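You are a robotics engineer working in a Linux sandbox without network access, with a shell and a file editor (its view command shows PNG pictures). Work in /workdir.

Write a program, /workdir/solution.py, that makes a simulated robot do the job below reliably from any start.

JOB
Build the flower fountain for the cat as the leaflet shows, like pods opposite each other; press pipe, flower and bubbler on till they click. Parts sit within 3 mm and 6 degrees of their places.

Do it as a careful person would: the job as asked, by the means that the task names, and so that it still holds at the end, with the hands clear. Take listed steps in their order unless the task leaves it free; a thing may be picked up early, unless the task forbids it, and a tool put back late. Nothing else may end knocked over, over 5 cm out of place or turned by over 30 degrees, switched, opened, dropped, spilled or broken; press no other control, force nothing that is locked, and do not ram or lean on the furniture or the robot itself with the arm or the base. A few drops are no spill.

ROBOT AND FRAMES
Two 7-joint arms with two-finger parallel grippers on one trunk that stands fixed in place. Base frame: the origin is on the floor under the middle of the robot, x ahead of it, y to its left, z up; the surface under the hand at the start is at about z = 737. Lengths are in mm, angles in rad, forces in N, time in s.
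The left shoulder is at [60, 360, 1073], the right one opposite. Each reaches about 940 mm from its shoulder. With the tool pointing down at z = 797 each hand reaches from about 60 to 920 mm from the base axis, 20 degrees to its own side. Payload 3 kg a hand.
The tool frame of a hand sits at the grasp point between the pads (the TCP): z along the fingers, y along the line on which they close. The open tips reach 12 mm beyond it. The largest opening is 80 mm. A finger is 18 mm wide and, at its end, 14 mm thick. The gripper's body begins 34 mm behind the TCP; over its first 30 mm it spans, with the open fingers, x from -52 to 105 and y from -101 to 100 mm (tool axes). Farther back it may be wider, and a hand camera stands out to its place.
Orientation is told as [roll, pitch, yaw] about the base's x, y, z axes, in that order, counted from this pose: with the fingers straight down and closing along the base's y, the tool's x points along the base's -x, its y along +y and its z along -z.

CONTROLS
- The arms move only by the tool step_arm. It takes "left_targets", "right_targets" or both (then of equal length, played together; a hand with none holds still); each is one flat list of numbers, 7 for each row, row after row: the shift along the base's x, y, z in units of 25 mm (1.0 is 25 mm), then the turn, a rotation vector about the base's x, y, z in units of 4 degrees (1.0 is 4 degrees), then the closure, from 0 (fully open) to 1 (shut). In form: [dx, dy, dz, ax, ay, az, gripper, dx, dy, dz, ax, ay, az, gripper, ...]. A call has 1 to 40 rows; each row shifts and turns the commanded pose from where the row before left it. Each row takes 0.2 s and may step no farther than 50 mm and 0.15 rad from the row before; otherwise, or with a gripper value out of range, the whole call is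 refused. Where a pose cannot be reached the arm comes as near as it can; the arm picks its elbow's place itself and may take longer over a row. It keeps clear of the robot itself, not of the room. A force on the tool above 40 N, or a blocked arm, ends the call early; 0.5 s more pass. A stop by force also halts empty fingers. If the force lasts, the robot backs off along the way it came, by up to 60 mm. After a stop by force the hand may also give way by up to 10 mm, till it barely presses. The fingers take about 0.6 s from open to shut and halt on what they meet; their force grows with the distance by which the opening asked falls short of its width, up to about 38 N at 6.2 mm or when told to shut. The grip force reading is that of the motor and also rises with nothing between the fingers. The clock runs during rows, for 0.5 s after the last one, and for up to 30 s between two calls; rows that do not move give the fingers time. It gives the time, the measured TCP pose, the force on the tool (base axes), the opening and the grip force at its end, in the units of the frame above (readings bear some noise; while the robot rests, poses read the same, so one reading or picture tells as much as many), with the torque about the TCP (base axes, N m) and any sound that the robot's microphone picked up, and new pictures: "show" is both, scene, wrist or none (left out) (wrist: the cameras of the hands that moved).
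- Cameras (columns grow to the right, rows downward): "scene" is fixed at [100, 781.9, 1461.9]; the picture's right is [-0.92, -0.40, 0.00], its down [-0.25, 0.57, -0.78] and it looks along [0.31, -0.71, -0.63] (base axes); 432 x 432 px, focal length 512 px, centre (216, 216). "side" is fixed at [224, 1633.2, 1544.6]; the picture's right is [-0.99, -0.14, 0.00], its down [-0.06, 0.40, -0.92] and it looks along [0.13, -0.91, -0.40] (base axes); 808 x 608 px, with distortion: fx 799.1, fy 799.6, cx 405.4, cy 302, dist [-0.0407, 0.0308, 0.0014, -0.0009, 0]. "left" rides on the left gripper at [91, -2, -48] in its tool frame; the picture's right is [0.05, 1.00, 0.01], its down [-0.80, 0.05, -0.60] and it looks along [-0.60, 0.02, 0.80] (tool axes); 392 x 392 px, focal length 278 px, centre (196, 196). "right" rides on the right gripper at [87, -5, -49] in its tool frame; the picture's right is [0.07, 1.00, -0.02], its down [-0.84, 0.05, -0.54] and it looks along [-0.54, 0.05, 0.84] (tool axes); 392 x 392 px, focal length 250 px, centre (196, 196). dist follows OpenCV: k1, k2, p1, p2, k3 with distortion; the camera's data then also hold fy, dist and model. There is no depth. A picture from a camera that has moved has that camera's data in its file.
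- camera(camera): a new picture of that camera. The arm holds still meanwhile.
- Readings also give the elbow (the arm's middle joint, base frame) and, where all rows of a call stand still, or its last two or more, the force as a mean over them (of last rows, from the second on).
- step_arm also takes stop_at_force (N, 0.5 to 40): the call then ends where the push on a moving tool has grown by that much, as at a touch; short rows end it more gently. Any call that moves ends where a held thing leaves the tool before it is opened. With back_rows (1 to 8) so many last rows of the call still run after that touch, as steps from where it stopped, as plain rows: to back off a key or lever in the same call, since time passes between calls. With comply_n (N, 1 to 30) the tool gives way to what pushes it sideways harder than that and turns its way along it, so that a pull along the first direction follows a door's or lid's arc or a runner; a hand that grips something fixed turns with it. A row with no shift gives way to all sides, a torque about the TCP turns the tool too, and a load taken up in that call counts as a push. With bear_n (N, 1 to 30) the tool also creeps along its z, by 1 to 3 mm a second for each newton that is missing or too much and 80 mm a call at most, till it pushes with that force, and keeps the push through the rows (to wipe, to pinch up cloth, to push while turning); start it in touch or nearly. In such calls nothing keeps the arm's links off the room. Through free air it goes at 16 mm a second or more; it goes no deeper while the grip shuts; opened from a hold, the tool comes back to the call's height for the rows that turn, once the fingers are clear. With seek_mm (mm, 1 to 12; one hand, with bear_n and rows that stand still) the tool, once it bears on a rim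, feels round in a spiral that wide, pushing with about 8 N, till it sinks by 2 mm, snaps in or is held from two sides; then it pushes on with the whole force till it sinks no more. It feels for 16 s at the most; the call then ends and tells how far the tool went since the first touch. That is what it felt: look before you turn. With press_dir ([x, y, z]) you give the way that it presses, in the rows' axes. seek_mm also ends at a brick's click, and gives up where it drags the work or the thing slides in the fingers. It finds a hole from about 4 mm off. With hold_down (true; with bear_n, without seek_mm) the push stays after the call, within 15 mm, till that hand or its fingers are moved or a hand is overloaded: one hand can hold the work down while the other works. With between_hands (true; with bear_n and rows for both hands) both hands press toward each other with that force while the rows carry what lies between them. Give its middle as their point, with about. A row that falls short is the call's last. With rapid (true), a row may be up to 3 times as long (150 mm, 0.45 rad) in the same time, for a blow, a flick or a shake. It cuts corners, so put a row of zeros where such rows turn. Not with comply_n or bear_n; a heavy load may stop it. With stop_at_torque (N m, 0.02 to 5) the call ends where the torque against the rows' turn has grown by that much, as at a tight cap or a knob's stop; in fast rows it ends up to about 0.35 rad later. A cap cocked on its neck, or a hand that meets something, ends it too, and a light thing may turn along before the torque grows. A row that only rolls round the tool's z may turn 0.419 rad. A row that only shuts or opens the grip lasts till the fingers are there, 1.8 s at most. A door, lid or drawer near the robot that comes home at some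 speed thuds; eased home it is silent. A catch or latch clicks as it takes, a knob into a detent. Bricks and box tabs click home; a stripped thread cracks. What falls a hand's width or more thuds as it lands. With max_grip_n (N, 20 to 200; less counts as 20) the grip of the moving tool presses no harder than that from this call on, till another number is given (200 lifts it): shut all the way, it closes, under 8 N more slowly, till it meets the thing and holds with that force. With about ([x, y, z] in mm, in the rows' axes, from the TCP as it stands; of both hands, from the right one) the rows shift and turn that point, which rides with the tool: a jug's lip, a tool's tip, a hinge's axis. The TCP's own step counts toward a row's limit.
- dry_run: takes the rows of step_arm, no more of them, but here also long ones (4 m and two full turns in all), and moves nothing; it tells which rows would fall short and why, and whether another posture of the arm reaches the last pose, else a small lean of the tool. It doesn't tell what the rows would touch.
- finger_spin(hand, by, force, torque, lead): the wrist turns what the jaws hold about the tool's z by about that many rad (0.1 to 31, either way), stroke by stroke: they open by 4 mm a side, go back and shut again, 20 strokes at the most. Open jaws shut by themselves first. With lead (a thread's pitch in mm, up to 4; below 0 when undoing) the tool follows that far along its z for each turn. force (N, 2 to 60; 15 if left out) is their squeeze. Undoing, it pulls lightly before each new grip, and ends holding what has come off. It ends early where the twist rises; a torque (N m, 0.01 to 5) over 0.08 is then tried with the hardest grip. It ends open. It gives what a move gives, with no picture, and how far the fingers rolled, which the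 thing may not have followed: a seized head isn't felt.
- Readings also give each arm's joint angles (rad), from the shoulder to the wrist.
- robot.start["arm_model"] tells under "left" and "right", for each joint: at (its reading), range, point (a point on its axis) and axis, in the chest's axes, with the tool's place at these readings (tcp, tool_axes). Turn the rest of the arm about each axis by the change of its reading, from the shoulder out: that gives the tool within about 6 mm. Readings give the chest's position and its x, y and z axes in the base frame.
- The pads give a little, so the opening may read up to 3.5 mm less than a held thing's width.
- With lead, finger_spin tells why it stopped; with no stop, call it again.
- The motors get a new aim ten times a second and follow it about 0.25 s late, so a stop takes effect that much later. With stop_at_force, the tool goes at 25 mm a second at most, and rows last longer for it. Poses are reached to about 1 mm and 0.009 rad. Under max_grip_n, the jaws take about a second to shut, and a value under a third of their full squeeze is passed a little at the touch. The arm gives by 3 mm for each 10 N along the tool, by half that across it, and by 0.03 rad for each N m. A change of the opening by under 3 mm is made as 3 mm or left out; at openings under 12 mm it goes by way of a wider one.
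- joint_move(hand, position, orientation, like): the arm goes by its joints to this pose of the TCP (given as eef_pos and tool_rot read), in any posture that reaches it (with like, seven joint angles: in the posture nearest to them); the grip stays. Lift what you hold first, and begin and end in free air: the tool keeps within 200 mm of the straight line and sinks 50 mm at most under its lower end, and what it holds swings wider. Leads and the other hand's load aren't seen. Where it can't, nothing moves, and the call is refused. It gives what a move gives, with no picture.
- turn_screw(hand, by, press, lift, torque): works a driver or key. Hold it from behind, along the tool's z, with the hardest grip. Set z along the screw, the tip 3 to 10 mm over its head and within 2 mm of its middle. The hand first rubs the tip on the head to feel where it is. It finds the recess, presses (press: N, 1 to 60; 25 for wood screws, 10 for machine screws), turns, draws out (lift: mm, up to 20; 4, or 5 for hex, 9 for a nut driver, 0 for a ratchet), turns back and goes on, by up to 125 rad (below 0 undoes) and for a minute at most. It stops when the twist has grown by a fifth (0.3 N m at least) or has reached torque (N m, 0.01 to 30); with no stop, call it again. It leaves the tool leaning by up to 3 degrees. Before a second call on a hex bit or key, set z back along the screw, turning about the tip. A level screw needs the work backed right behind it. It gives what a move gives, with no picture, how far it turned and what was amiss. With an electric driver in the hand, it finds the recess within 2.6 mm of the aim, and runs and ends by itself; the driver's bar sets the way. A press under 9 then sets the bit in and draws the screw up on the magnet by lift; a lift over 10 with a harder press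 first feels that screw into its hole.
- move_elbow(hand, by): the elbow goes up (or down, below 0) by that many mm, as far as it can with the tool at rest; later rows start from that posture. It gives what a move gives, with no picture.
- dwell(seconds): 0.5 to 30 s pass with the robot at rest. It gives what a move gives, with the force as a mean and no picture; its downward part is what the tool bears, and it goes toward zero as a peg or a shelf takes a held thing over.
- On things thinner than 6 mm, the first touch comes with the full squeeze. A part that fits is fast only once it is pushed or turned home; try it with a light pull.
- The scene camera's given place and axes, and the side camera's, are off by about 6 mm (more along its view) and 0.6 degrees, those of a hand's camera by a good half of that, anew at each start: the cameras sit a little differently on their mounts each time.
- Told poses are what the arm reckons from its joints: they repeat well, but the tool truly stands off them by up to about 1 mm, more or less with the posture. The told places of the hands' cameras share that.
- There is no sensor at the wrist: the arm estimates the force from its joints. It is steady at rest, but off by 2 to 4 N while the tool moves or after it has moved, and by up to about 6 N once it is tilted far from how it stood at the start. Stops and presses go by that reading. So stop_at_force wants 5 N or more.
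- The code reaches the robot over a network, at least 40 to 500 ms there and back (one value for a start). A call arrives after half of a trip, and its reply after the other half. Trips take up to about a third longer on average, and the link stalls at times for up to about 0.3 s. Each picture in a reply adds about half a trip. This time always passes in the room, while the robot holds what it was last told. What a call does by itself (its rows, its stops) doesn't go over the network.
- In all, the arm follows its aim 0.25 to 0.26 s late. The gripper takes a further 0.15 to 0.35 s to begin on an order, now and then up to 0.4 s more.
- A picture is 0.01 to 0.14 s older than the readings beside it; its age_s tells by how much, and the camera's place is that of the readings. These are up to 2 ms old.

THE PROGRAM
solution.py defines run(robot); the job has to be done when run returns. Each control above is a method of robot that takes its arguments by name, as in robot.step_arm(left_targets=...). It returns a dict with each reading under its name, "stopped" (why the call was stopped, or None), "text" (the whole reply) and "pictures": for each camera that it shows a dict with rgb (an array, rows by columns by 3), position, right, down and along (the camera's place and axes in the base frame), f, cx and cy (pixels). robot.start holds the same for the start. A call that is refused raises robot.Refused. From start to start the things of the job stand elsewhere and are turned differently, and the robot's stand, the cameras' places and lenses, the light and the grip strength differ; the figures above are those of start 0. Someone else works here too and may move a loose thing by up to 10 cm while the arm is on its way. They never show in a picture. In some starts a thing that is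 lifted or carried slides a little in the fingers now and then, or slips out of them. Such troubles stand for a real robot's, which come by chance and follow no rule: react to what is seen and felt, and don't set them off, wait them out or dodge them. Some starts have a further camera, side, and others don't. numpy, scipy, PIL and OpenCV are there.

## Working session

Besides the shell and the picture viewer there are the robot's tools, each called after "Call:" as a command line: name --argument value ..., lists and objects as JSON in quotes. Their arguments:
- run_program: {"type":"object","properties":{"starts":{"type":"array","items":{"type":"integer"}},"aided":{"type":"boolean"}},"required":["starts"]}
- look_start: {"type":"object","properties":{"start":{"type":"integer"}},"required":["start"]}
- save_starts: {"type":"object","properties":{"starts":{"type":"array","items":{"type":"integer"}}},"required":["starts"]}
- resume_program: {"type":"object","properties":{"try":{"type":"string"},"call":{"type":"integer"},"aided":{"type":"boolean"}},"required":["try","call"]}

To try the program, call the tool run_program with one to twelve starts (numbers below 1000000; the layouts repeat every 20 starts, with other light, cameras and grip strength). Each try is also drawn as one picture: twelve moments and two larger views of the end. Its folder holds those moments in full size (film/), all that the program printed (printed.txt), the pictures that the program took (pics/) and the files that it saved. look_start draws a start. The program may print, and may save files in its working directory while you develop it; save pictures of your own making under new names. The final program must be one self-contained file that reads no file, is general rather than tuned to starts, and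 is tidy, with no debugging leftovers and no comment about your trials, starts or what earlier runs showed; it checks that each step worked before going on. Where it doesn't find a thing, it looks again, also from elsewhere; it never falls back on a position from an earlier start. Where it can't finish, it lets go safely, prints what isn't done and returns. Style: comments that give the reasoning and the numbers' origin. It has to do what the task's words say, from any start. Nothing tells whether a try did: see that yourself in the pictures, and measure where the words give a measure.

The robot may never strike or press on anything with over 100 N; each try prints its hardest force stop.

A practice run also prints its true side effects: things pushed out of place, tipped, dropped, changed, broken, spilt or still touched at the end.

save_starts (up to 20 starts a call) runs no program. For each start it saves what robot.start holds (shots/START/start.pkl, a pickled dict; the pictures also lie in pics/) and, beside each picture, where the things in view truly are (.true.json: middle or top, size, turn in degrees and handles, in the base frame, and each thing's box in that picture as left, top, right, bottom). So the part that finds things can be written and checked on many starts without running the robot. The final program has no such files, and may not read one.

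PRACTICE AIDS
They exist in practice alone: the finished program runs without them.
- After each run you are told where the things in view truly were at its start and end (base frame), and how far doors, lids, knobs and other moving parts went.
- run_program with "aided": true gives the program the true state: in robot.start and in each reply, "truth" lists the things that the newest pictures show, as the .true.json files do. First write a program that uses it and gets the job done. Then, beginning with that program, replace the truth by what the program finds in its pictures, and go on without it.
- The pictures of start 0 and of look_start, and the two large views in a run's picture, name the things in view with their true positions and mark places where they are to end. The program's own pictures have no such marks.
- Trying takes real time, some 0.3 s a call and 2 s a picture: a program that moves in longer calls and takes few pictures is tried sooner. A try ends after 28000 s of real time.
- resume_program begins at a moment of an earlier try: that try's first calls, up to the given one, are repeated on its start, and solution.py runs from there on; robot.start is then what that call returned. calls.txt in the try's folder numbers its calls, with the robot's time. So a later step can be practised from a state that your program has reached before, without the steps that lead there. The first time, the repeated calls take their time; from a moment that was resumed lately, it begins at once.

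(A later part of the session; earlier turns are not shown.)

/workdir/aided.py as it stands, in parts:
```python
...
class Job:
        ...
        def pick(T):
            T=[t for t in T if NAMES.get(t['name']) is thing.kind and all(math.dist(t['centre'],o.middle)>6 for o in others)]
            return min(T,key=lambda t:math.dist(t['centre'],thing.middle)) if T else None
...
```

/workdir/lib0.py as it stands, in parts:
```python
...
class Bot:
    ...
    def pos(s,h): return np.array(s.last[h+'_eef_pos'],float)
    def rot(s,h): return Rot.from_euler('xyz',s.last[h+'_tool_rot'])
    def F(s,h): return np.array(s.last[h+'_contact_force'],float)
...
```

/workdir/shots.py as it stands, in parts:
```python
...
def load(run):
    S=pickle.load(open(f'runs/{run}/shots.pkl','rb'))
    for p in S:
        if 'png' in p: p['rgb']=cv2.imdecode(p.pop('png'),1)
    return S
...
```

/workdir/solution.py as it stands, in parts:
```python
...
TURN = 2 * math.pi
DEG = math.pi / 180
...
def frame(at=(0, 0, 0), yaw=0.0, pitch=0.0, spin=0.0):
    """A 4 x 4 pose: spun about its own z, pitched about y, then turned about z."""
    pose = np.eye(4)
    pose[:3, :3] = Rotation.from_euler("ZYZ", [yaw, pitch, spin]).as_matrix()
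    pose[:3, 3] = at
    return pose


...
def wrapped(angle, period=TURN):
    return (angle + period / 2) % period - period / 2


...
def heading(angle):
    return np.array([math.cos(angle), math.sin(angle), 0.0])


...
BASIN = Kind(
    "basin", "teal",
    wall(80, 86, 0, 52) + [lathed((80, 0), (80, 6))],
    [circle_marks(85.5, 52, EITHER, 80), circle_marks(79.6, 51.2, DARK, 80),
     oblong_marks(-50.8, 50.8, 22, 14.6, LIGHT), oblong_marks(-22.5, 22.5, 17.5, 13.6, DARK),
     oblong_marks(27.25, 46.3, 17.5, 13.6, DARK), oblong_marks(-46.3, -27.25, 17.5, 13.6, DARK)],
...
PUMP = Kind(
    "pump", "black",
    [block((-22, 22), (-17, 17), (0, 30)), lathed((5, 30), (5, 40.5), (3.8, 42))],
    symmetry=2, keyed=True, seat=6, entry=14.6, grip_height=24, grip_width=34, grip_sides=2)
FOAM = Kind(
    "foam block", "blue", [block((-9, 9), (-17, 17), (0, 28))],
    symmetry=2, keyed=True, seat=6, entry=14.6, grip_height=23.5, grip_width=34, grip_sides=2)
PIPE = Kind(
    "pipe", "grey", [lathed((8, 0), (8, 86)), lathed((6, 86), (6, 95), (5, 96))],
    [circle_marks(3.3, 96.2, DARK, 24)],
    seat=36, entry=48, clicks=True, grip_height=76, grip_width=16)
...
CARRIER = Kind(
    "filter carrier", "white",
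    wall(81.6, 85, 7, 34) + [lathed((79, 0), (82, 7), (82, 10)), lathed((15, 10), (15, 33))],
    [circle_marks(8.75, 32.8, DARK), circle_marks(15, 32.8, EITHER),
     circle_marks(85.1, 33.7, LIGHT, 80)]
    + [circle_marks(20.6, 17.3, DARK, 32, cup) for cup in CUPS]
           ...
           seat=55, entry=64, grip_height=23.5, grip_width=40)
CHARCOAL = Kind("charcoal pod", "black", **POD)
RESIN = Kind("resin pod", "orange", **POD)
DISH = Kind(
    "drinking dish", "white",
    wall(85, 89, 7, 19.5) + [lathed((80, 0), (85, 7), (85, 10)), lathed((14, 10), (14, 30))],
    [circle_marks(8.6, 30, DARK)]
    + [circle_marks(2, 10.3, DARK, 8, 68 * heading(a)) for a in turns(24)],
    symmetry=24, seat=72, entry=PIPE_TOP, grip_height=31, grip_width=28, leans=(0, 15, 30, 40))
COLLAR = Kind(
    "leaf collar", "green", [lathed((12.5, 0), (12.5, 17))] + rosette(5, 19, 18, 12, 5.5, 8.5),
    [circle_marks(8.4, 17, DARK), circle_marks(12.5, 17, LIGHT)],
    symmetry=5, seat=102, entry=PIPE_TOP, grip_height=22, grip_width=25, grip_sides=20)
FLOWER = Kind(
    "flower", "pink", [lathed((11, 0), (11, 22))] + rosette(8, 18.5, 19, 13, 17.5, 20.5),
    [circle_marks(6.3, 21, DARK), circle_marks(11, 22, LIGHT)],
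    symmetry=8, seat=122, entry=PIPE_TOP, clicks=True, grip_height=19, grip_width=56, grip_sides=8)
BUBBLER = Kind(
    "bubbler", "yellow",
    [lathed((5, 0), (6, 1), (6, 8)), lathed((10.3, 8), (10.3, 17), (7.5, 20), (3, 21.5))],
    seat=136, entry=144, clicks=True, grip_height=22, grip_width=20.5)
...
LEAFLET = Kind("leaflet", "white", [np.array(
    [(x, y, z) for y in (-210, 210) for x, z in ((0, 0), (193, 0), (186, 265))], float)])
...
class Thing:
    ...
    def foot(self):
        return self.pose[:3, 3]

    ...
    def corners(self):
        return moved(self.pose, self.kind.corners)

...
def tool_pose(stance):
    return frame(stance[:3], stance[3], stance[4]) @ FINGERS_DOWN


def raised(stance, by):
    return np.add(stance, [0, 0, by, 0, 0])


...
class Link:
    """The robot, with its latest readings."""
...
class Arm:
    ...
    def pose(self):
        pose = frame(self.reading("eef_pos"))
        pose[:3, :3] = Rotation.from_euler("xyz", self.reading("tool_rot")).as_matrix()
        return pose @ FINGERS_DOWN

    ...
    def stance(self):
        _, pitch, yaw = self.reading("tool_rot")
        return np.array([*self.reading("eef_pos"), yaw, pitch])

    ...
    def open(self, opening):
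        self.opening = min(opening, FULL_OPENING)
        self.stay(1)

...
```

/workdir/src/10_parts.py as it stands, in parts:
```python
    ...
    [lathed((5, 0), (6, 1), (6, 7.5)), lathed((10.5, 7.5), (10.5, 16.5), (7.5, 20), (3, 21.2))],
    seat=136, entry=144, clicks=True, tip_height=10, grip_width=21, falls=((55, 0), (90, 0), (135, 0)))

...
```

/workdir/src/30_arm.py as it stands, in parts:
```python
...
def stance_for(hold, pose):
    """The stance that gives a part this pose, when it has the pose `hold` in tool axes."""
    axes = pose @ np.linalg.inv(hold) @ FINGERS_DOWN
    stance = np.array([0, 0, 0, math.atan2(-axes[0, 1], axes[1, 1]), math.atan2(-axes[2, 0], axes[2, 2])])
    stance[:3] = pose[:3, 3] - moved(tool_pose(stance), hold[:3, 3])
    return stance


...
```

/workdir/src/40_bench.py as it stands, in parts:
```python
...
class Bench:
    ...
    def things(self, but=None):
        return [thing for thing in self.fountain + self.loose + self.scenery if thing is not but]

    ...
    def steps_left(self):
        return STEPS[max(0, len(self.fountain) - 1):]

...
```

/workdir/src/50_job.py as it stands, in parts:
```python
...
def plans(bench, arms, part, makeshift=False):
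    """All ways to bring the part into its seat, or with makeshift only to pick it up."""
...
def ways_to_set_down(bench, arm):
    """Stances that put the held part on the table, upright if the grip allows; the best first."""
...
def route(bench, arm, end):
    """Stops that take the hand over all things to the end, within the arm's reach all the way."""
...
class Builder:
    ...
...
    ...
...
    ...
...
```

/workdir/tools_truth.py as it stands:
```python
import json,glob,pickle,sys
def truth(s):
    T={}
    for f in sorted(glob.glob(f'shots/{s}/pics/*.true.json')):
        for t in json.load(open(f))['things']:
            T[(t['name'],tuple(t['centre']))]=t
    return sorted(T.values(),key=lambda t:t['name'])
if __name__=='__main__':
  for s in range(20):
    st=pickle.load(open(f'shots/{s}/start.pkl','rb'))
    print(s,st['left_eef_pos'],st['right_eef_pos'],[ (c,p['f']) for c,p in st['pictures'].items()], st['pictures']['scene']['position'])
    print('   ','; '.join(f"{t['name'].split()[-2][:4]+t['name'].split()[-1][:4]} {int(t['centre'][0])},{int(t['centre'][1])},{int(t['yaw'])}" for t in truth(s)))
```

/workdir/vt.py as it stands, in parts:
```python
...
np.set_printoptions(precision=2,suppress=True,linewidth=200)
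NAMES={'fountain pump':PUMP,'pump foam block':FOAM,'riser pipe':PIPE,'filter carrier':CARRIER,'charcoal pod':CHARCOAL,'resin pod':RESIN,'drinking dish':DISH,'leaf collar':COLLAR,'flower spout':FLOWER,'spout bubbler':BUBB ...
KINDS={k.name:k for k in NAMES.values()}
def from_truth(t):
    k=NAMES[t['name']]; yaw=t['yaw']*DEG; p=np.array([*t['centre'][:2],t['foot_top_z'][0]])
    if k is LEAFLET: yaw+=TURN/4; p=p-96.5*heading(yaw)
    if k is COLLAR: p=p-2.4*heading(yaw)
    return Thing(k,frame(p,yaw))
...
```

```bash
            raise Setback(f"the table is not free for the {kind.name}")
        part = Thing(kind, arm.pose @ arm.held.pose)
        part = part.shifted(UP * (bench.table - part.corners[:, 2].min()))
        bench.loose.append(part if part.tilt > 4 * DEG else Thing(kind, frame(part.foot, part.yaw)))
        arm.let_go(arm.width + WIDE + 8 * (kind is FOAM))
        self.withdraw(arm)

    def insert(self, arm, seat):
        """Feels the held part into its seat, presses it home if it clicks, and lets go."""
        bench, kind = self.bench, seat.kind

        def gap():
            return (arm.pose @ arm.held.pose)[2, 3] - seat.foot[2]

        # Above all that is built, the camera has a free view of the part and of the fountain.
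        top = max(thing.corners[:, 2].max() for thing in bench.fountain)
        self.travel(arm, raised(stance_for(arm.held.pose, seat.pose), top + 16 - seat.foot[2]))
        view, bowl = arm.view(), bench.built(*BOWLS)[-1]
        self.check_hold(arm, view)
        if kind not in BOWLS:       # those fill the picture
            others = bench.things(bowl) + [Thing(kind, arm.pose @ arm.held.pose)]
            if support([view], fitted([view], bowl, (2, 2, 0, 0, 0, 0.02), others), others) < 0.45:
                raise Setback("the fountain is not where it was")
        home, lead = stance_for(arm.held.pose, seat.pose), kind.entry - kind.seat + 7
        arm.go([at_height(home, arm.stance[2])], 10)
        if arm.feel_down(home[2] + lead):
            raise Setback(f"the {kind.name} met something above its seat")
        arm.settle(at_height(home, arm.stance[2]), arm.held.foot)

        clicks = self.link.clicks
        arm.feel_down(home[2] - 8)
        for _ in range(2):          # the pipe has two ledges to catch on
            before = gap()
            if before > 2.5 + 1.5 * kind.clicks and self.link.clicks == clicks:   # a click takes 1.5 mm
                arm.press(12, seek_mm=3)
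                if gap() > before - 2:
                    break
                if gap() > 4:
                    arm.press(2)
                    arm.feel_down(home[2] - 8)
        if gap() > 8:               # less may be a slide in the fingers that went unseen
            raise Setback(f"the {kind.name} does not go in")
        for force in (20, 30, 30):  # push fits take up to about 25 N
            if kind.clicks and self.link.clicks == clicks:
                arm.press(force)
        if kind.clicks and self.link.clicks == clicks and gap() > 0.5:
            raise Setback(f"the {kind.name} does not click")
        arm.let_go(kind.grip_width + NARROW)
        bench.fountain.append(seat)
        self.withdraw(arm)

    def confirm(self, arm):
        """Looks from two sides whether the last part still sits in its seat now that it is let go."""
        bench, part = self.bench, self.bench.fountain[-1]
        try:
            views = [arm.view(), self.look(arm, part.middle, 190, arm.stance)]
            bench.sight_fountain(views[1])
            seen = located(views, part, 3, bench.things(part), doubt_z=6)
            if support(views, seen, bench.things(part)) < 0.45 or math.dist(seen.foot, part.foot) > 4:
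                raise Setback(f"the {part.kind.name} does not sit right")
        except Setback as setback:
            bench.loose.append(bench.fountain.pop())
            setback.upset = part.kind
            raise

    # -- the steps

    def choose(self, parts):
        """The best plan for one of these parts, but rather not one that has been tried."""
        def merit(plan):
            return plan.cost + sum(2 * (plan.arm is old.arm) * (
                np.allclose(plan.hold[:3, :3], old.hold[:3, :3], atol=0.2) + 0.5) for old in self.tried)

        for makeshift in (False, True):
            found = [plan for part in parts for plan in plans(self.bench, self.arms, part, makeshift)]
            if found:
                return min(found, key=merit)
        raise Setback(f"no hand can get at the {parts[0].kind.name}")

    def try_step(self):
        """Builds the next part in, or brings it nearer to that."""
        bench, kind = self.bench, self.bench.steps_left[0]
        parts = [thing for thing in bench.loose if thing.kind is kind]
        if not parts:
            raise Setback(f"no {kind.name} is to be seen", upset=kind)
        nearest = min(parts, key=lambda part: math.dist(part.foot, bench.seat().foot))
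        if math.dist(nearest.foot, bench.seat().foot) < 3 and nearest.tilt < 6 * DEG and not kind.clicks:
            bench.loose.remove(nearest)
            bench.fountain.append(nearest)
            return
        if math.dist(nearest.foot[:2], bench.guide.foot[:2]) < BASIN.radius:     # it is in the way there
            parts = [nearest]
        plan = self.choose(parts)
        arm = plan.arm
        self.tried.append(plan)
        self.make_room_for(arm)
        if plan.turn is not None:
            point = bench.fountain[0].foot + UP * min(kind.entry, 110)
            like = stance_for(plan.hold, bench.seat(plan.turn).pose)
            bench.sight_fountain(self.look(arm, point, 170 if kind.entry < 110 else 140, like))
        if not self.pick_up(plan):
            self.tried.pop()
        elif plan.turn is None:
            self.set_down(arm)
        else:
            self.insert(arm, bench.seat(plan.turn))
            if not kind.clicks:
                self.confirm(arm)

    def free_hands(self):
        for arm in self.arms:
            if arm.held:
                self.set_down(arm)

    def build(self):
        bench, tries, stale = self.bench, 0, True
        while bench.steps_left and tries < self.TRIES:
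            left = len(bench.steps_left)
            try:
                if stale:
                    self.free_hands()
                    self.take_stock()
                stale = False
                self.try_step()
            except Setback as setback:
                print(f"Looking again: {setback}.")
                bench.upset.add(setback.upset)
                stale = True
            tries += 1
            if len(bench.steps_left) < left:
                tries, self.tried = 0, []

    def finish(self):
        """Leaves the hands empty and clear, and tells how far the job got."""
        for arm in self.arms:
            try:
                if arm.held:        # lowered till it rests on something, it can't fall
                    arm.feel_down(self.bench.table)
                    arm.let_go(arm.width + WIDE)
                self.withdraw(arm)
                self.park(arm)
            except Setback as setback:
                print(f"The {arm.name} hand stays where it is: {setback}.")
        if self.bench.steps_left:
            print("Not built in:", ", ".join(kind.name for kind in self.bench.steps_left))
        else:
            print("The fountain is built.")


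def run(robot):
    builder = Builder(robot)
    try:
        builder.build()
    finally:
        builder.finish()
E
python - <<'E'
s=open('/workdir/src/10_parts.py').read()
s=s.replace('import math\n','import functools\nimport itertools\nimport math\n',1)
open('/workdir/src/10_parts.py','w').write(s)
s=open('/workdir/src/30_arm.py').read()
s=s.replace('def hand_skin(opening):','@functools.cache\ndef hand_skin(opening):')
s=s.replace('hand_skin(max(self.width, self.opening))','hand_skin(round(max(self.width, self.opening)))').replace('[hand_skin(self.width),','[hand_skin(round(self.width)),')
s=s.replace('''    def path(self, start''','''    def at_radius(self, stance, radius):
        return np.array([*(self.shoulder + radius * heading(self.bearing(stance)))[:2], *stance[2:]])

    def path(self, start''')
open('/workdir/src/30_arm.py','w').write(s)
E
python --version; grep -n "snap" runs/011_start1/log.txt | cut -c1-200; grep -n "press" runs/011_start1/log.txt | cut -c1-200
```

```text
Python 3.13.15
23:  press gap -0.3 247.9 [532.4  23.1 858.9] F [-4.4, -6.2, 28.9] w 16.0 37.5 ['heard: snap']
63:  press gap -0.1 576.4 [532.   21.7 888.4] F [-4.7, 0.6, 18.0] w 53.8 37.7 ['heard: snap']
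68:  press gap -0.1 608.3 [531.   22.2 907. ] F [-0.7, -1.5, 17.9] w 19.3 37.8 ['heard: snap']
22:  press gap 0.8 246.4 [532.   22.9 860. ] F [-1.2, -2.2, 19.0] w 16.0 38.8 
23:  press gap -0.3 247.9 [532.4  23.1 858.9] F [-4.4, -6.2, 28.9] w 16.0 37.5 ['heard: snap']
28:  press gap 0.0 280.3 [531.3  22.4 859.4] F [-3.3, -4.1, 19.7] w 16.0 37.7 
29:  press gap -0.1 281.8 [531.5  22.8 859.3] F [-4.0, -6.5, 29.8] w 16.0 38.1 
63:  press gap -0.1 576.4 [532.   21.7 888.4] F [-4.7, 0.6, 18.0] w 53.8 37.7 ['heard: snap']
68:  press gap -0.1 608.3 [531.   22.2 907. ] F [-0.7, -1.5, 17.9] w 19.3 37.8 ['heard: snap']
```

```bash
cd /workdir && sed -i 's/if kind.clicks and self.link.clicks == clicks and gap() > 0.5:/if kind.clicks and self.link.clicks == clicks:/' src/50_job.py && cat > src/dev.py <<'E'

# ======================= DEV ONLY
import pickle,builtins,sys,time,traceback
np.set_printoptions(precision=1,suppress=True,linewidth=200)
LOG=[];SHOTS=[];D=dict(b=None,truth=[],all={})
def log(*a): LOG.append('%6.1f '%(D['b'].link.readings['time_s'] if D['b'] else 0)+' '.join(map(str,a)))
def print(*a): log('PRINT',*a); builtins.print('%.0f'%D['b'].link.readings['time_s'],*[str(x)[:140] for x in a])
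NAMES={'fountain pump':PUMP,'pump foam block':FOAM,'riser pipe':PIPE,'filter carrier':CARRIER,'charcoal pod':CHARCOAL,'resin pod':RESIN,'drinking dish':DISH,'leaf collar':COLLAR,'flower spout':FLOWER,'spout bubbler':BUBBLER,'fountain basin':BASIN,'fountain leaflet':LEAFLET}
def terr(t,T=None):
    C=[w for w in (T or D['truth']) if w['name'] in NAMES and NAMES[w['name']].name==t.kind.name]
    if not C: return f'{t.kind.name} at {t.foot} yaw {t.yaw/DEG:.0f} tilt {t.tilt/DEG:.0f}'
    w=min(C,key=lambda w:math.dist(w['centre'],t.middle)); c=np.array(w['centre'])-2.4*heading(w['yaw']*DEG)*(t.kind is COLLAR)
    return f"{t.kind.name} err {t.middle-c} dyaw {wrapped(t.yaw-w['yaw']*DEG,TURN/(t.kind.symmetry or 9999))/DEG:.1f} tilt {t.tilt/DEG:.0f}/{w['tilt']}"
_call=Link.call
def call(self,control,**a):
    r=_call(self,control,**a)
    if control=='camera':
        D['truth']=r.get('truth',[]); arm=[x for x in D['b'].arms if x.name==a['camera']][0]; p=dict(r['pictures'][arm.name]); p['png']=cv2.imencode('.png',p.pop('rgb'))[1]
        tag=[f.name for f in traceback.extract_stack() if f.name in('survey','calibrate','examine','pick_up','insert','confirm','try_step','set_down')][-1]
        p.update(tag=tag,hand=arm.name,truth=D['truth'],tool=arm.pose,w=arm.width,t=self.readings['time_s'],n=len(D['b'].bench.fountain)-1,held=arm.held and (arm.held.kind.name,arm.held.pose),things=[(t.kind.name,t.pose.copy()) for t in D['b'].bench.things()],table=D['b'].bench.table)
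        SHOTS.append(p); log('  shot',len(SHOTS)-1,tag,arm.name,arm.stance[:3],arm.stance[3:]/DEG)
    elif control=='dry_run':
        if 'fall short' in r['text']: log('  DRY',r['text'][:200])
    else:
        ex=[l[:120] for l in r['text'].split('\n') if l and not l.startswith(('left','right','chest','time_s'))]
        opt={k:v for k,v in a.items() if 'targets' not in k and k!='press_dir'}
        if ex or opt:
            h='left' if 'left_targets' in a else 'right'; log('  ',h,opt,r[h+'_eef_pos'],'F',r[h+'_contact_force'],'w',r[h+'_width'],['touch' if 'as much as' in e else e for e in ex] or '')
    return r
Link.call=call
_support=support
def support(views,thing,others=()):
    s=_support(views,thing,others); f=sys._getframe(1).f_code.co_name
    if f in('sight_fountain','pick_up','insert','confirm','examine','check_hold'): log('    SUP',f,'%.2f'%s,terr(thing))
    return s
def wrap(cls,name,after=None,before=None):
    f=getattr(cls,name)
    def g(self,*a,**k):
        if before: before(self,*a)
        r=f(self,*a,**k)
        if after: after(self,r,*a)
        return r
    setattr(cls,name,g)
def stock(s,r):
    T=[t for p in [p for p in SHOTS if p['tag']=='survey'][-8:] for t in p['truth']]
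    log('STOCK table %.1f'%s.bench.table,[a.mount_error[:3,3] for a in s.arms])
    for t in s.bench.things()[:-1]: log('    ',terr(t,T))
wrap(Builder,'take_stock',stock)
wrap(Builder,'choose',lambda s,p,*a: log('PLAN',p.part.kind.name,p.arm.name,'cost %.1f'%p.cost,'RELAY' if p.turn is None else '',p.part.foot,stance_for(p.hold,p.part.pose)[3:]/DEG))
wrap(Builder,'insert',None,lambda s,arm,seat: log('  SEAT',seat.foot,'home z %.1f'%stance_for(arm.held.pose,seat.pose)[2]))
#EXTRA
def run(robot):
    t0=time.process_time(); b=D['b']=Builder(robot)
    try:
        try: b.build()
        finally: b.finish()
    except Exception: builtins.print(traceback.format_exc()[-900:]); log(traceback.format_exc())
    log('cpu',time.process_time()-t0)
    for p in SHOTS: p['mount']=[a.mount_error for a in b.arms if a.name==p['hand']][0]
    pickle.dump(SHOTS,open('shots.pkl','wb')); open('log.txt','w').write('\n'.join(LOG)+'\n')
E
cat > build.py <<'E'
"""python build.py [dev [extra.py]] -> solution.py"""
import sys,glob
s=''.join(open(f).read() for f in sorted(glob.glob('src/[0-9]0_*.py')))
if len(sys.argv)>1: s+=open('src/dev.py').read().replace('#EXTRA',open(sys.argv[2]).read() if len(sys.argv)>2 else '')
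open('solution.py','w').write(s)
E
cat > t_plan.py <<'E'
import time,pickle,sys,glob
exec(''.join(open(f).read() for f in sorted(glob.glob('src/[0-9]0_*.py'))))
from tools_truth import truth
np.set_printoptions(precision=1,suppress=True,linewidth=200)
NAMES={'fountain pump':PUMP,'pump foam block':FOAM,'riser pipe':PIPE,'filter carrier':CARRIER,'charcoal pod':CHARCOAL,'resin pod':RESIN,'drinking dish':DISH,'leaf collar':COLLAR,'flower spout':FLOWER,'spout bubbler':BUBBLER,'fountain basin':BASIN,'fountain leaflet':LEAFLET}
def from_truth(t):
    k=NAMES[t['name']]; yaw=t['yaw']*DEG; p=np.array([*t['centre'][:2],t['foot_top_z'][0]])
    if k is LEAFLET: yaw+=TURN/4; p=p-93*heading(yaw)
    if k is COLLAR: p=p-2.4*heading(yaw)
    return Thing(k,frame(p,yaw))
class R: pass
Arm.reaches=lambda s,x:True
def put(arm,st):
    arm.link.readings[arm.name+'_eef_pos']=st[:3]; arm.link.readings[arm.name+'_tool_rot']=[0,st[4],st[3]]
for st in map(int,sys.argv[1:]):
    r=R(); r.start=pickle.load(open(f'shots/{st}/start.pkl','rb'))
    s=Builder(r); b=s.bench; T=[from_truth(t) for t in truth(st) if t['name'] in NAMES]
    b.fountain=[t for t in T if t.kind is BASIN]; b.scenery=[t for t in T if t.kind is LEAFLET]; b.loose=[t for t in T if t.kind not in(BASIN,LEAFLET)]; b.table=b.fountain[0].foot[2]
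    b.extent=cv2.convexHull(np.float32([t.foot[:2] for t in T]))
    out=[];t0=time.time()
    for n in range(20):
        if not b.steps_left: break
        k=b.steps_left[0]
        try: p=s.choose([t for t in b.loose if t.kind is k])
        except Setback as e: out.append('NONE '+k.name); break
        a=p.arm; pick=stance_for(p.hold,p.part.pose); put(a,raised(pick,25)); a.held=Thing(k,p.hold); b.loose.remove(p.part); a.link.readings[a.name+'_width']=p.width
        out.append(f"{k.name[:2]}:{a.name[0]}{p.cost:.0f}/{pick[4]/DEG:.0f}")
        if p.turn is None:
            W=ways_to_set_down(b,a); H=[i for i,w in enumerate(W[:150:5]) if plans(b,s.arms,Thing(k,tool_pose(w)@p.hold))]
            w=W[5*H[0]] if H else W[0]; out.append(f'RELAY{len(W)},{len(H)}{w[:2]}'); b.loose.append(Thing(k,tool_pose(w)@p.hold))
        else:
            seat=b.seat(p.turn); top=max(t.corners[:,2].max() for t in b.fountain)
            ro=route(b,a,raised(stance_for(p.hold,seat.pose),top+16-seat.foot[2])); out[-1]+='NOROUTE' if ro is None else '' if len(ro)<6 else '*'
            b.fountain.append(seat)
        a.held=None
    print(st,' '.join(out),'%.0fs'%(time.time()-t0),flush=True)
E
(OMP_NUM_THREADS=1 python t_plan.py $(seq 0 9) 27 > /tmp/r1.txt 2>&1 &  OMP_NUM_THREADS=1 python t_plan.py $(seq 10 19) > /tmp/r2.txt 2>&1; wait); cat /tmp/r1.txt /tmp/r2.txt
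```

```text
0 pu:l0/-0 fo:r1/-0 fo:r1/-0 pi:r0/-0 fi:r5/43 ch:l0/-0 re:r0/-0 ch:r1/-0 re:l0/-0 dr:l1/-0 le:r1/-0 fl:r1/-0 bu:l3/15 4s
1 pu:r0/-0 fo:l1/-0 fo:l1/-0 pi:r0/-0 fi:r5/43 ch:r0/-0 re:l0/-0 ch:l1/-0 re:r0/-0 dr:l1/-0 le:l1/-0 fl:l0/-0 bu:r2/-0 4s
2 pu:r0/-0 fo:r1/-0 fo:l2/-0 RELAY458,30[480. -30.] fo:l1/-0 pi:r0/-0 fi:l5/43 ch:r0/-0 re:r0/-0 ch:l2/-15 re:l0/-0 dr:r1/-0 le:l1/-0 fl:l0/-0 bu:r4/-15 6s
3 pu:r0/-0 fo:r1/-0 fo:r1/-0 pi:r0/-0 fi:l5/43 ch:r0/-0 re:r0/-0 ch:r0/-0 re:l0/-0 dr:r0/-0 le:r1/-0 fl:l0/-0 bu:r3/15 4s
4 pu:l0/-0 fo:l1/-0 fo:l1/-0 pi:r0/-0 fi:l5/43 ch:l0/-0 re:r0/-0 ch:r0/-0 re:r0/-0 dr:r0/-0 le:l1/-0 fl:r0/-0 bu:r3/-15 4s
5 pu:r0/-0 fo:r1/-0 fo:r2/-0 pi:r0/-0 fi:l3/43 RELAY63,2[ 538. -270.] fi:r8/43 ch:r0/-0 re:r2/-0 ch:r2/-0 re:l2/-15 dr:r0/-0 le:l2/-15 fl:r0/-0 bu:r3/-15 4s
6 pu:l2/15 fo:l1/-0 fo:l1/-0 pi:r0/-0 fi:l5/43 ch:l0/-0 re:l0/-0 ch:l1/-0 re:r0/-0 dr:l0/-0 le:r1/-0 fl:l0/-0 bu:l3/15 4s
7 pu:r0/-0 fo:l1/-0 fo:l3/-0 pi:r0/-0 fi:l5/43 ch:r0/-0 re:r0/-0 ch:l0/-0 re:r0/-0 dr:l0/-0 le:l1/-0 fl:l1/-15 bu:l3/15 4s
8 pu:l2/-0 fo:l1/-0 fo:l1/-0 pi:r1/-15 fi:r9/43* ch:r0/-0 re:l0/-0 ch:l0/-0 re:r3/30 RELAY386,30[511.5  30. ] re:l2/-15 dr:l1/-0 le:l1/-0 fl:l0/-0 bu:l3/-15 16s
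9 pu:r0/-0 fo:r6/15 fo:l1/-0 pi:r0/-0 fi:l9/43 ch:r0/-0 re:r2/-15 ch:r0/-0 re:r0/-0 dr:r0/-0 le:r1/-0 fl:r0/-0 bu:r3/15 4s
27 pu:r0/-0 fo:l1/-0 fo:l1/-0 pi:r0/-0 fi:l5/43 ch:r0/-0 re:l0/-0 ch:r2/-15 re:r0/-0 dr:r1/-0 le:l1/-0 fl:l2/-15 bu:r3/15 3s
10 pu:l2/-0 fo:r1/-0 fo:l1/-0 pi:r0/-0 fi:r5/43 ch:l0/-0 re:l0/-0 ch:r1/-0 re:l0/-0 dr:l0/-0 le:l1/-0 fl:r1/-15 bu:l3/15 4s
11 pu:l0/-0 fo:r1/-0 fo:r1/-0 pi:r0/-0 fi:l5/43 ch:r0/-0 re:r0/-0 ch:r0/-0 re:l0/-0 dr:r0/-0 le:l1/-0 fl:r0/-0 bu:l3/15 4s
12 pu:l0/-0 fo:l3/-0 fo:r6/-0 pi:r0/-0 fi:r8/43 ch:l0/-0 re:r0/-0 ch:l2/-15 re:r0/-0 dr:l0/-0 le:l1/-0 fl:l0/-0 bu:l3/15 4s
13 pu:r0/-0 fo:r1/-0 fo:l2/-0 pi:r0/-0 fi:l8/43* ch:l0/-0 re:l0/-0 ch:l1/-0 re:r2/-15 dr:l1/-0 le:r1/-0 fl:l0/-0 bu:r3/-15 4s
14 pu:r1/-0 fo:r1/-0 fo:r1/-0 pi:r0/-0 fi:l6/43* ch:l0/-0 re:r0/-0 ch:r0/-0 re:l2/-15 dr:r0/-0 le:l1/-0 fl:r0/-0 bu:r2/-0 4s
15 pu:l0/-0 fo:l1/-0 fo:r1/15 RELAY401,30[510.8 -60. ] fo:l1/-0 pi:r1/-15 fi:l8/43 ch:l0/-0 re:l1/-0 ch:l0/-0 re:l1/-0 dr:l1/15 le:l1/-0 fl:l0/-0 bu:r3/15 6s
16 pu:l0/-0 fo:l1/-0 fo:r2/-0 pi:r0/-0 fi:r5/43 ch:r2/-15 re:r0/-0 ch:l2/-15 re:r0/-0 dr:l0/-0 le:l1/-0 fl:r0/-0 bu:l3/-15 4s
17 pu:l0/-0 fo:l1/-0 fo:l1/-0 pi:r0/-0 fi:r5/43 ch:r0/-0 re:r0/-0 ch:l0/-0 re:l2/-15 dr:l0/-0 le:l1/-0 fl:r0/-0 bu:l3/15 4s
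18 pu:r0/-0 fo:l3/-0 fo:r6/-0 pi:r0/-0 fi:r5/43 ch:r0/-0 re:r0/-0 ch:r0/-0 re:r1/-0 dr:l1/15 le:r1/-0 fl:r0/-0 bu:r2/-0 4s
19 pu:r0/-0 fo:l1/-0 fo:r1/-0 pi:r0/-0 fi:l7/43 ch:l0/-0 re:l0/-0 ch:r0/-0 re:r0/-0 dr:l0/-0 le:l1/-0 fl:l1/-0 bu:l3/15 4s
```

```bash
cd /workdir && sed -i 's/tip_height=10, grip_width=21/tip_height=11.2, grip_width=21/' src/10_parts.py && python build.py dev && python -c "import solution" && wc -l src/*.py
```

```text
  257 src/10_parts.py
  380 src/20_vision.py
  302 src/30_arm.py
  148 src/40_bench.py
  494 src/50_job.py
  197 src/aided_job.py
   60 src/dev.py
 1838 total
```

Call:
run_program --starts '[2,5,8,15]' --aided true

```text
start 2: the program ran to its end; ended at 971 s after 560 calls; force stops 0; side effects: none; picture: runs/016_start2/film.png
truly, at the start (base frame, mm): fountain pump middle [403.0, -7.0, 752.0], turned -160.0 degrees; pump foam block middle [399.0, 309.0, 745.0], turned 176.0 degrees; pump foam block middle [748.0, 64.0, 745.0], turned -38.0 degrees; filter carrier middle [639.0, 293.0, 748.0], turned -32.0 degrees; charcoal pod middle [432.0, 443.0, 742.0], turned -88.0 degrees; resin pod middle [502.0, 285.0, 742.0], turned 168.0 degrees; charcoal pod middle [522.0, -345.0, 742.0], turned 100.0 degrees; resin pod middle [404.0, 75.0, 742.0], turned -156.0 degrees; drinking dish middle [589.0, -160.0, 746.0], turned -82.0 degrees; leaf collar middle [417.0, -224.0, 740.0], turned 91.0 degrees; riser pipe middle [544.0, -281.0, 787.0], turned -96.0 degrees; flower spout middle [565.0, 486.0, 742.0], turned -99.0 degrees; spout bubbler middle [470.0, 62.0, 742.0], turned 85.0 degrees; fountain basin middle [604.0, 88.0, 757.0], turned -90.0 degrees; fountain leaflet middle [882.0, 105.0,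 864.0], turned -92.0 degrees
truly, at the end (base frame, mm): fountain pump middle [605.0, 88.0, 758.0], turned -90.0 degrees; pump foam block middle [605.0, 51.0, 751.0], turned 90.0 degrees; pump foam block middle [605.0, 125.0, 751.0], turned 90.0 degrees; filter carrier middle [605.0, 87.0, 793.0], turned 0.0 degrees; charcoal pod middle [572.0, 54.0, 797.0], turned -134.0 degrees; resin pod middle [639.0, 54.0, 797.0], turned 153.0 degrees; charcoal pod middle [639.0, 122.0, 797.0], turned 146.0 degrees; resin pod middle [572.0, 121.0, 797.0], turned -157.0 degrees; drinking dish middle [606.0, 87.0, 818.0], turned -61.0 degrees; leaf collar middle [604.0, 90.0, 842.0], turned 120.0 degrees; riser pipe middle [605.0, 88.0, 815.0], turned -66.0 degrees; flower spout middle [605.0, 88.0, 864.0], turned -135.0 degrees; spout bubbler middle [605.0, 88.0, 878.0], turned 84.0 degrees; green toothbrush handle middle [550.0, -992.0, 815.0], turned -121.0 degrees; rinsing beaker middle [435.0, -987.0, 767.0], turned -96.0 degrees
212 Looking again: the foam block does not sit right.
227 Looking again: the left arm finds no way.
466 Looking again: the filter carrier is not where it was.
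478 Looking again: the left arm finds no way.
971 The fountain is built.

start 5: the program ran to its end; ended at 645 s after 431 calls; force stops 0; side effects: none; picture: runs/016_start5/film.png
truly, at the start (base frame, mm): fountain pump middle [645.0, -297.0, 760.0], turned -49.0 degrees; pump foam block middle [541.0, -44.0, 753.0], turned 35.0 degrees; pump foam block middle [498.0, -7.0, 753.0], turned 6.0 degrees; filter carrier middle [770.0, 286.0, 756.0], turned 21.0 degrees; charcoal pod middle [553.0, -469.0, 750.0], turned -124.0 degrees; resin pod middle [525.0, 312.0, 750.0], turned 32.0 degrees; charcoal pod middle [614.0, 80.0, 750.0], turned 15.0 degrees; resin pod middle [516.0, -405.0, 750.0], turned 109.0 degrees; drinking dish middle [780.0, -279.0, 754.0], turned 166.0 degrees; leaf collar middle [700.0, 111.0, 747.0], turned 125.0 degrees; riser pipe middle [678.0, -425.0, 795.0], turned -92.0 degrees; flower spout middle [576.0, 6.0, 750.0], turned 5.0 degrees; spout bubbler middle [579.0, -144.0, 749.0], turned -109.0 degrees; fountain basin middle [749.0, -72.0, 765.0], turned -133.0 degrees; fountain leaflet middle [1001.0, -157.0, 871.0], turned -94.0 degrees
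truly, at the end (base frame, mm): fountain pump middle [749.0, -73.0, 766.0], turned 47.0 degrees; pump foam block middle [723.0, -99.0, 759.0], turned 47.0 degrees; pump foam block middle [774.0, -46.0, 759.0], turned 47.0 degrees; filter carrier middle [749.0, -73.0, 801.0], turned 136.0 degrees; charcoal pod middle [553.0, -469.0, 750.0], turned -124.0 degrees; resin pod middle [525.0, 312.0, 750.0], turned 32.0 degrees; charcoal pod middle [702.0, -75.0, 805.0], turned 2.0 degrees; resin pod middle [516.0, -405.0, 750.0], turned 109.0 degrees; drinking dish middle [780.0, -279.0, 754.0], turned 166.0 degrees; leaf collar middle [700.0, 111.0, 747.0], turned 125.0 degrees; riser pipe middle [749.0, -73.0, 823.0], turned -61.0 degrees; flower spout middle [576.0, 6.0, 750.0], turned 5.0 degrees; spout bubbler middle [579.0, -144.0, 749.0], turned -109.0 degrees
227 Looking again: the foam block does not sit right.
240 Looking again: the left arm finds no way.
462 Looking again: the charcoal pod does not sit right.
476 Looking again: the left arm finds no way.
542 Looking again: what looked like the charcoal pod is something else.
557 Looking again: the left arm finds no way.
623 Looking again: what looked like the charcoal pod is something else.
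638 Looking again: the left arm finds no way.
645 Not built in: charcoal pod, resin pod, charcoal pod, resin pod, drinking dish, leaf collar, flower, bubbler

start 8: the program ran to its end; ended at 898 s after 539 calls; force stops 0; side effects: none; picture: runs/016_start8/film.png
truly, at the start (base frame, mm): fountain pump middle [524.0, 55.0, 759.0], turned -173.0 degrees; pump foam block middle [548.0, 11.0, 752.0], turned 128.0 degrees; pump foam block middle [443.0, 125.0, 752.0], turned -70.0 degrees; filter carrier middle [752.0, -181.0, 755.0], turned -92.0 degrees; charcoal pod middle [494.0, 175.0, 749.0], turned 126.0 degrees; resin pod middle [516.0, 362.0, 749.0], turned 145.0 degrees; charcoal pod middle [701.0, 240.0, 749.0], turned -92.0 degrees; resin pod middle [902.0, -272.0, 749.0], turned -26.0 degrees; drinking dish middle [518.0, 498.0, 753.0], turned -87.0 degrees; leaf collar middle [594.0, -139.0, 746.0], turned 21.0 degrees; riser pipe middle [739.0, -307.0, 794.0], turned -92.0 degrees; flower spout middle [604.0, 287.0, 749.0], turned -61.0 degrees; spout bubbler middle [529.0, -69.0, 748.0], turned -67.0 degrees; fountain basin middle [726.0, 70.0, 764.0], turned -40.0 degrees
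truly, at the end (base frame, mm): fountain pump middle [726.0, 69.0, 765.0], turned 140.0 degrees; pump foam block middle [754.0, 46.0, 758.0], turned 139.0 degrees; pump foam block middle [698.0, 94.0, 758.0], turned -40.0 degrees; filter carrier middle [726.0, 69.0, 800.0], turned 139.0 degrees; charcoal pod middle [730.0, 21.0, 804.0], turned 109.0 degrees; resin pod middle [775.0, 73.0, 804.0], turned 104.0 degrees; charcoal pod middle [723.0, 116.0, 804.0], turned -102.0 degrees; resin pod middle [679.0, 65.0, 804.0], turned -24.0 degrees; drinking dish middle [726.0, 69.0, 825.0], turned -131.0 degrees; leaf collar middle [728.0, 70.0, 848.0], turned 30.0 degrees; riser pipe middle [726.0, 69.0, 822.0], turned -57.0 degrees; flower spout middle [726.0, 69.0, 871.0], turned -86.0 degrees; spout bubbler middle [726.0, 69.0, 885.0], turned -48.0 degrees
414 Looking again: the charcoal pod does not sit right.
428 Looking again: the left arm finds no way.
898 The fountain is built.

start 15: the program ran to its end; ended at 570 s after 404 calls; force stops 0; side effects: none; picture: runs/016_start15/film.png
truly, at the start (base frame, mm): fountain pump middle [503.0, -166.0, 766.0], turned -164.0 degrees; pump foam block middle [519.0, 406.0, 759.0], turned 84.0 degrees; pump foam block middle [769.0, -258.0, 759.0], turned 40.0 degrees; filter carrier middle [709.0, 354.0, 762.0], turned -175.0 degrees; charcoal pod middle [528.0, 290.0, 756.0], turned -63.0 degrees; resin pod middle [469.0, 31.0, 756.0], turned 5.0 degrees; charcoal pod middle [524.0, 117.0, 756.0], turned 85.0 degrees; resin pod middle [545.0, 207.0, 756.0], turned 43.0 degrees; drinking dish middle [678.0, -133.0, 760.0], turned -14.0 degrees; leaf collar middle [477.0, -245.0,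 753.0], turned -167.0 degrees; riser pipe middle [685.0, -289.0, 801.0], turned -87.0 degrees; flower spout middle [465.0, 296.0, 756.0], turned -8.0 degrees; spout bubbler middle [508.0, -337.0, 755.0], turned -68.0 degrees; fountain basin middle [735.0, 88.0, 771.0], turned -76.0 degrees
truly, at the end (base frame, mm): fountain pump middle [734.0, 88.0, 772.0], turned -75.0 degrees; pump foam block middle [744.0, 52.0, 765.0], turned 104.0 degrees; pump foam block middle [725.0, 125.0, 765.0], turned 104.0 degrees; filter carrier middle [734.0, 88.0, 807.0], turned -166.0 degrees; charcoal pod middle [710.0, 47.0, 811.0], turned -138.0 degrees; resin pod middle [469.0, 31.0, 756.0], turned 5.0 degrees; charcoal pod middle [758.0, 129.0, 811.0], turned 99.0 degrees; resin pod middle [692.0, 112.0, 811.0], turned 28.0 degrees; drinking dish middle [678.0, -133.0, 760.0], turned -14.0 degrees; leaf collar middle [477.0, -245.0, 753.0], turned -167.0 degrees; riser pipe middle [734.0, 88.0, 829.0], turned -57.0 degrees; flower spout middle [465.0, 296.0, 756.0], turned -8.0 degrees; spout bubbler middle [508.0, -337.0, 755.0], turned -68.0 degrees
484 Looking again: the charcoal pod does not sit right.
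497 Looking again: the left arm finds no way.
520 Looking again: the filter carrier is not to be seen.
530 Looking again: the left arm finds no way.
553 Looking again: the filter carrier is not to be seen.
563 Looking again: the left arm finds no way.
570 Not built in: charcoal pod, resin pod, drinking dish, leaf collar, flower, bubbler
```

```bash
cd /workdir && grep -h -E "SUP confirm" runs/016*/log.txt | cut -c12-100 | sort -k4,5 | awk '{$1="";$2=""}1' | paste - - | cut -c1-170; grep -h -E "DRY|cpu" runs/016*/log.txt | cut -c1-200 | sort -k2 | uniq -f1 -c | head; grep -B8 "carrier is not where" runs/016_start2/log.txt; grep -A16 -m1 STOCK runs/016_start5/log.txt
```

```text
  0.59 charcoal pod err [-0.7 -2.1 0.8] dyaw 0.0 tilt 0/0	  0.70 charcoal pod err [-0. 0.4 3.8] dyaw 0.0 tilt 0/0
  0.70 charcoal pod err [-0.1 0. 3.5] dyaw -0.0 tilt 0/0	  0.70 charcoal pod err [-0.5 -0.3 -0.7] dyaw 0.0 tilt 0/0
  0.71 charcoal pod err [-0.7 0.6 -0.3] dyaw 0.0 tilt 0/0	  0.71 charcoal pod err [0. 0.9 4.4] dyaw -0.0 tilt 0/0
  0.73 charcoal pod err [0.5 1.2 6.3] dyaw 0.0 tilt 0/0	  0.76 charcoal pod err [ 0.3 -0.2 -0.3] dyaw 0.0 tilt 0/0
  0.94 drinking dish err [-0.1 1. -0.1] dyaw 0.1 tilt 0/0	  0.96 drinking dish err [ 1. -0.7 -0.7] dyaw 0.3 tilt 0/0
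  0.87 filter carrier err [-0.3 -0.4 -0. ] dyaw 0.3 tilt 0/0	  0.89 filter carrier err [-0.6 -0.3 0. ] dyaw -0.5 tilt 0/0
  0.90 filter carrier err [ 0. -0.2 -0.7] dyaw 0.3 tilt 0/0	  0.90 filter carrier err [ 0.3 -0.4 0.2] dyaw -0.2 tilt 0/0
  0.68 foam block err [-1.2 0.1 6.2] dyaw -0.2 tilt 0/0	  0.71 foam block err [ 0.4 -1.5 5.3] dyaw -0.7 tilt 0/0
  0.73 foam block err [-0.1 -0.1 -0.1] dyaw 0.1 tilt 0/0	  0.75 foam block err [ 0.8 -1.2 2.9] dyaw -0.4 tilt 0/0
  0.81 foam block err [-0.8 0.4 0.1] dyaw 0.2 tilt 0/0	  0.81 foam block err [-1. 1.2 0.4] dyaw 0.4 tilt 0/0
  0.89 foam block err [-0.9 0. 0. ] dyaw -0.6 tilt 0/0	  0.91 foam block err [ 0.2 -0.6 0.1] dyaw -0.1 tilt 0/0
  0.82 leaf collar err [0. 0.1 0.4] dyaw -0.2 tilt 0/0	  0.83 leaf collar err [ 0.5 -0.1 -0.6] dyaw 0.4 tilt 0/0
  0.74 pump err [-0.9 -0. 0.3] dyaw -0.1 tilt 0/0	  0.84 pump err [-1.3 0.6 -0.2] dyaw 0.0 tilt 0/0
  0.85 pump err [ 0. -0.2 -0.2] dyaw 0.3 tilt 0/0	  0.86 pump err [ 0.2 0.1 -0.2] dyaw 0.2 tilt 0/0
  0.70 resin pod err [ 1.6 -0.1 0.4] dyaw -0.0 tilt 0/0	  0.77 resin pod err [-0.2 -0.1 1.3] dyaw 0.0 tilt 0/0
  0.80 resin pod err [-0.8 -0.9 0.6] dyaw 0.0 tilt 0/0	  0.84 resin pod err [-0.7 0.1 1.3] dyaw -0.0 tilt 0/0
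  0.90 resin pod err [0.9 0.2 0.7] dyaw 0.0 tilt 0/0	
      1  569.7 cpu 39.380222589999995
      1  898.1 cpu 59.177526938999996
      1  970.6 cpu 79.64990784300001
      1  644.6 cpu 84.712544065
 443.4    right {'bear_n': 20} [604.7, 89.4, 843.6] F [-0.6, -3.9, 19.7] w 16.0 
 444.9    right {'bear_n': 30} [605.4, 90.3, 842.7] F [-3.2, -6.0, 30.3] w 16.0 ['heard: snap']
 446.4    right {'bear_n': 2} [604.1, 88.7, 842.7] F [2.1, 1.0, 2.3] w 16.0 
 449.6 PLAN filter carrier left cost 5.1  [639.2 293.2 732.1] [57.4 43. ]
 462.2   shot 62 try_step left [603.3 109.  882.4] [89.8 43.3]
 462.2     SUP sight_fountain 0.81 basin err [0.8 0.1 0.1] dyaw -0.2 tilt 0/0
 465.9   shot 63 pick_up left [648.8 307.3 846.7] [57.4 42.8]
 465.9     SUP pick_up 0.19 filter carrier err [-52.5 -49.9   1.1] dyaw -1.5 tilt 0/0
 465.9 PRINT Looking again: the filter carrier is not where it was.
  90.7 STOCK table 738.7 [array([-1.8,  1.9, -0.5]), array([-3.2, -0.1, -0.8])]
  90.7      basin err [-0.5  0.3 -0.3] dyaw -0.4 tilt 0/0
  90.7      filter carrier err [-0.7  1.5  0.5] dyaw -0.1 tilt 0/0
  90.7      drinking dish err [-0.   0.7 -0.9] dyaw -0.2 tilt 0/0
  90.7      foam block err [ 0.   0.4 -0.2] dyaw -0.2 tilt 0/0
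  90.7      foam block err [-0.1  1.  -0.2] dyaw 0.9 tilt 0/0
  90.7      leaf collar err [-0.3  0.7  0.2] dyaw -0.2 tilt 0/0
  90.7      flower err [ 0.4  1.2 -0.3] dyaw 0.2 tilt 0/0
  90.7      charcoal pod err [-0.   0.6 -0.3] dyaw 0.0 tilt 0/0
  90.7      charcoal pod err [-0.2  0.5 -0.3] dyaw 0.0 tilt 0/0
  90.7      pump err [-0.3  0.3 -0.3] dyaw -0.2 tilt 0/0
  90.7      bubbler err [0.1 0.2 0.3] dyaw 0.0 tilt 0/0
  90.7      resin pod err [-0.   1.2 -0.3] dyaw 0.0 tilt 0/0
  90.7      resin pod err [-0.8  0.4 -0.3] dyaw -0.0 tilt 0/0
  90.7      pipe err [ 1.4  0.4 -1.7] dyaw 0.0 tilt 0/0
  90.7 PLAN pump right cost 0.2  [ 644.7 -296.7  738.7] [-49.2  -0. ]
 105.7   shot 22 try_step right [732.8 -17.4 848.2] [106.8  17.3]
```

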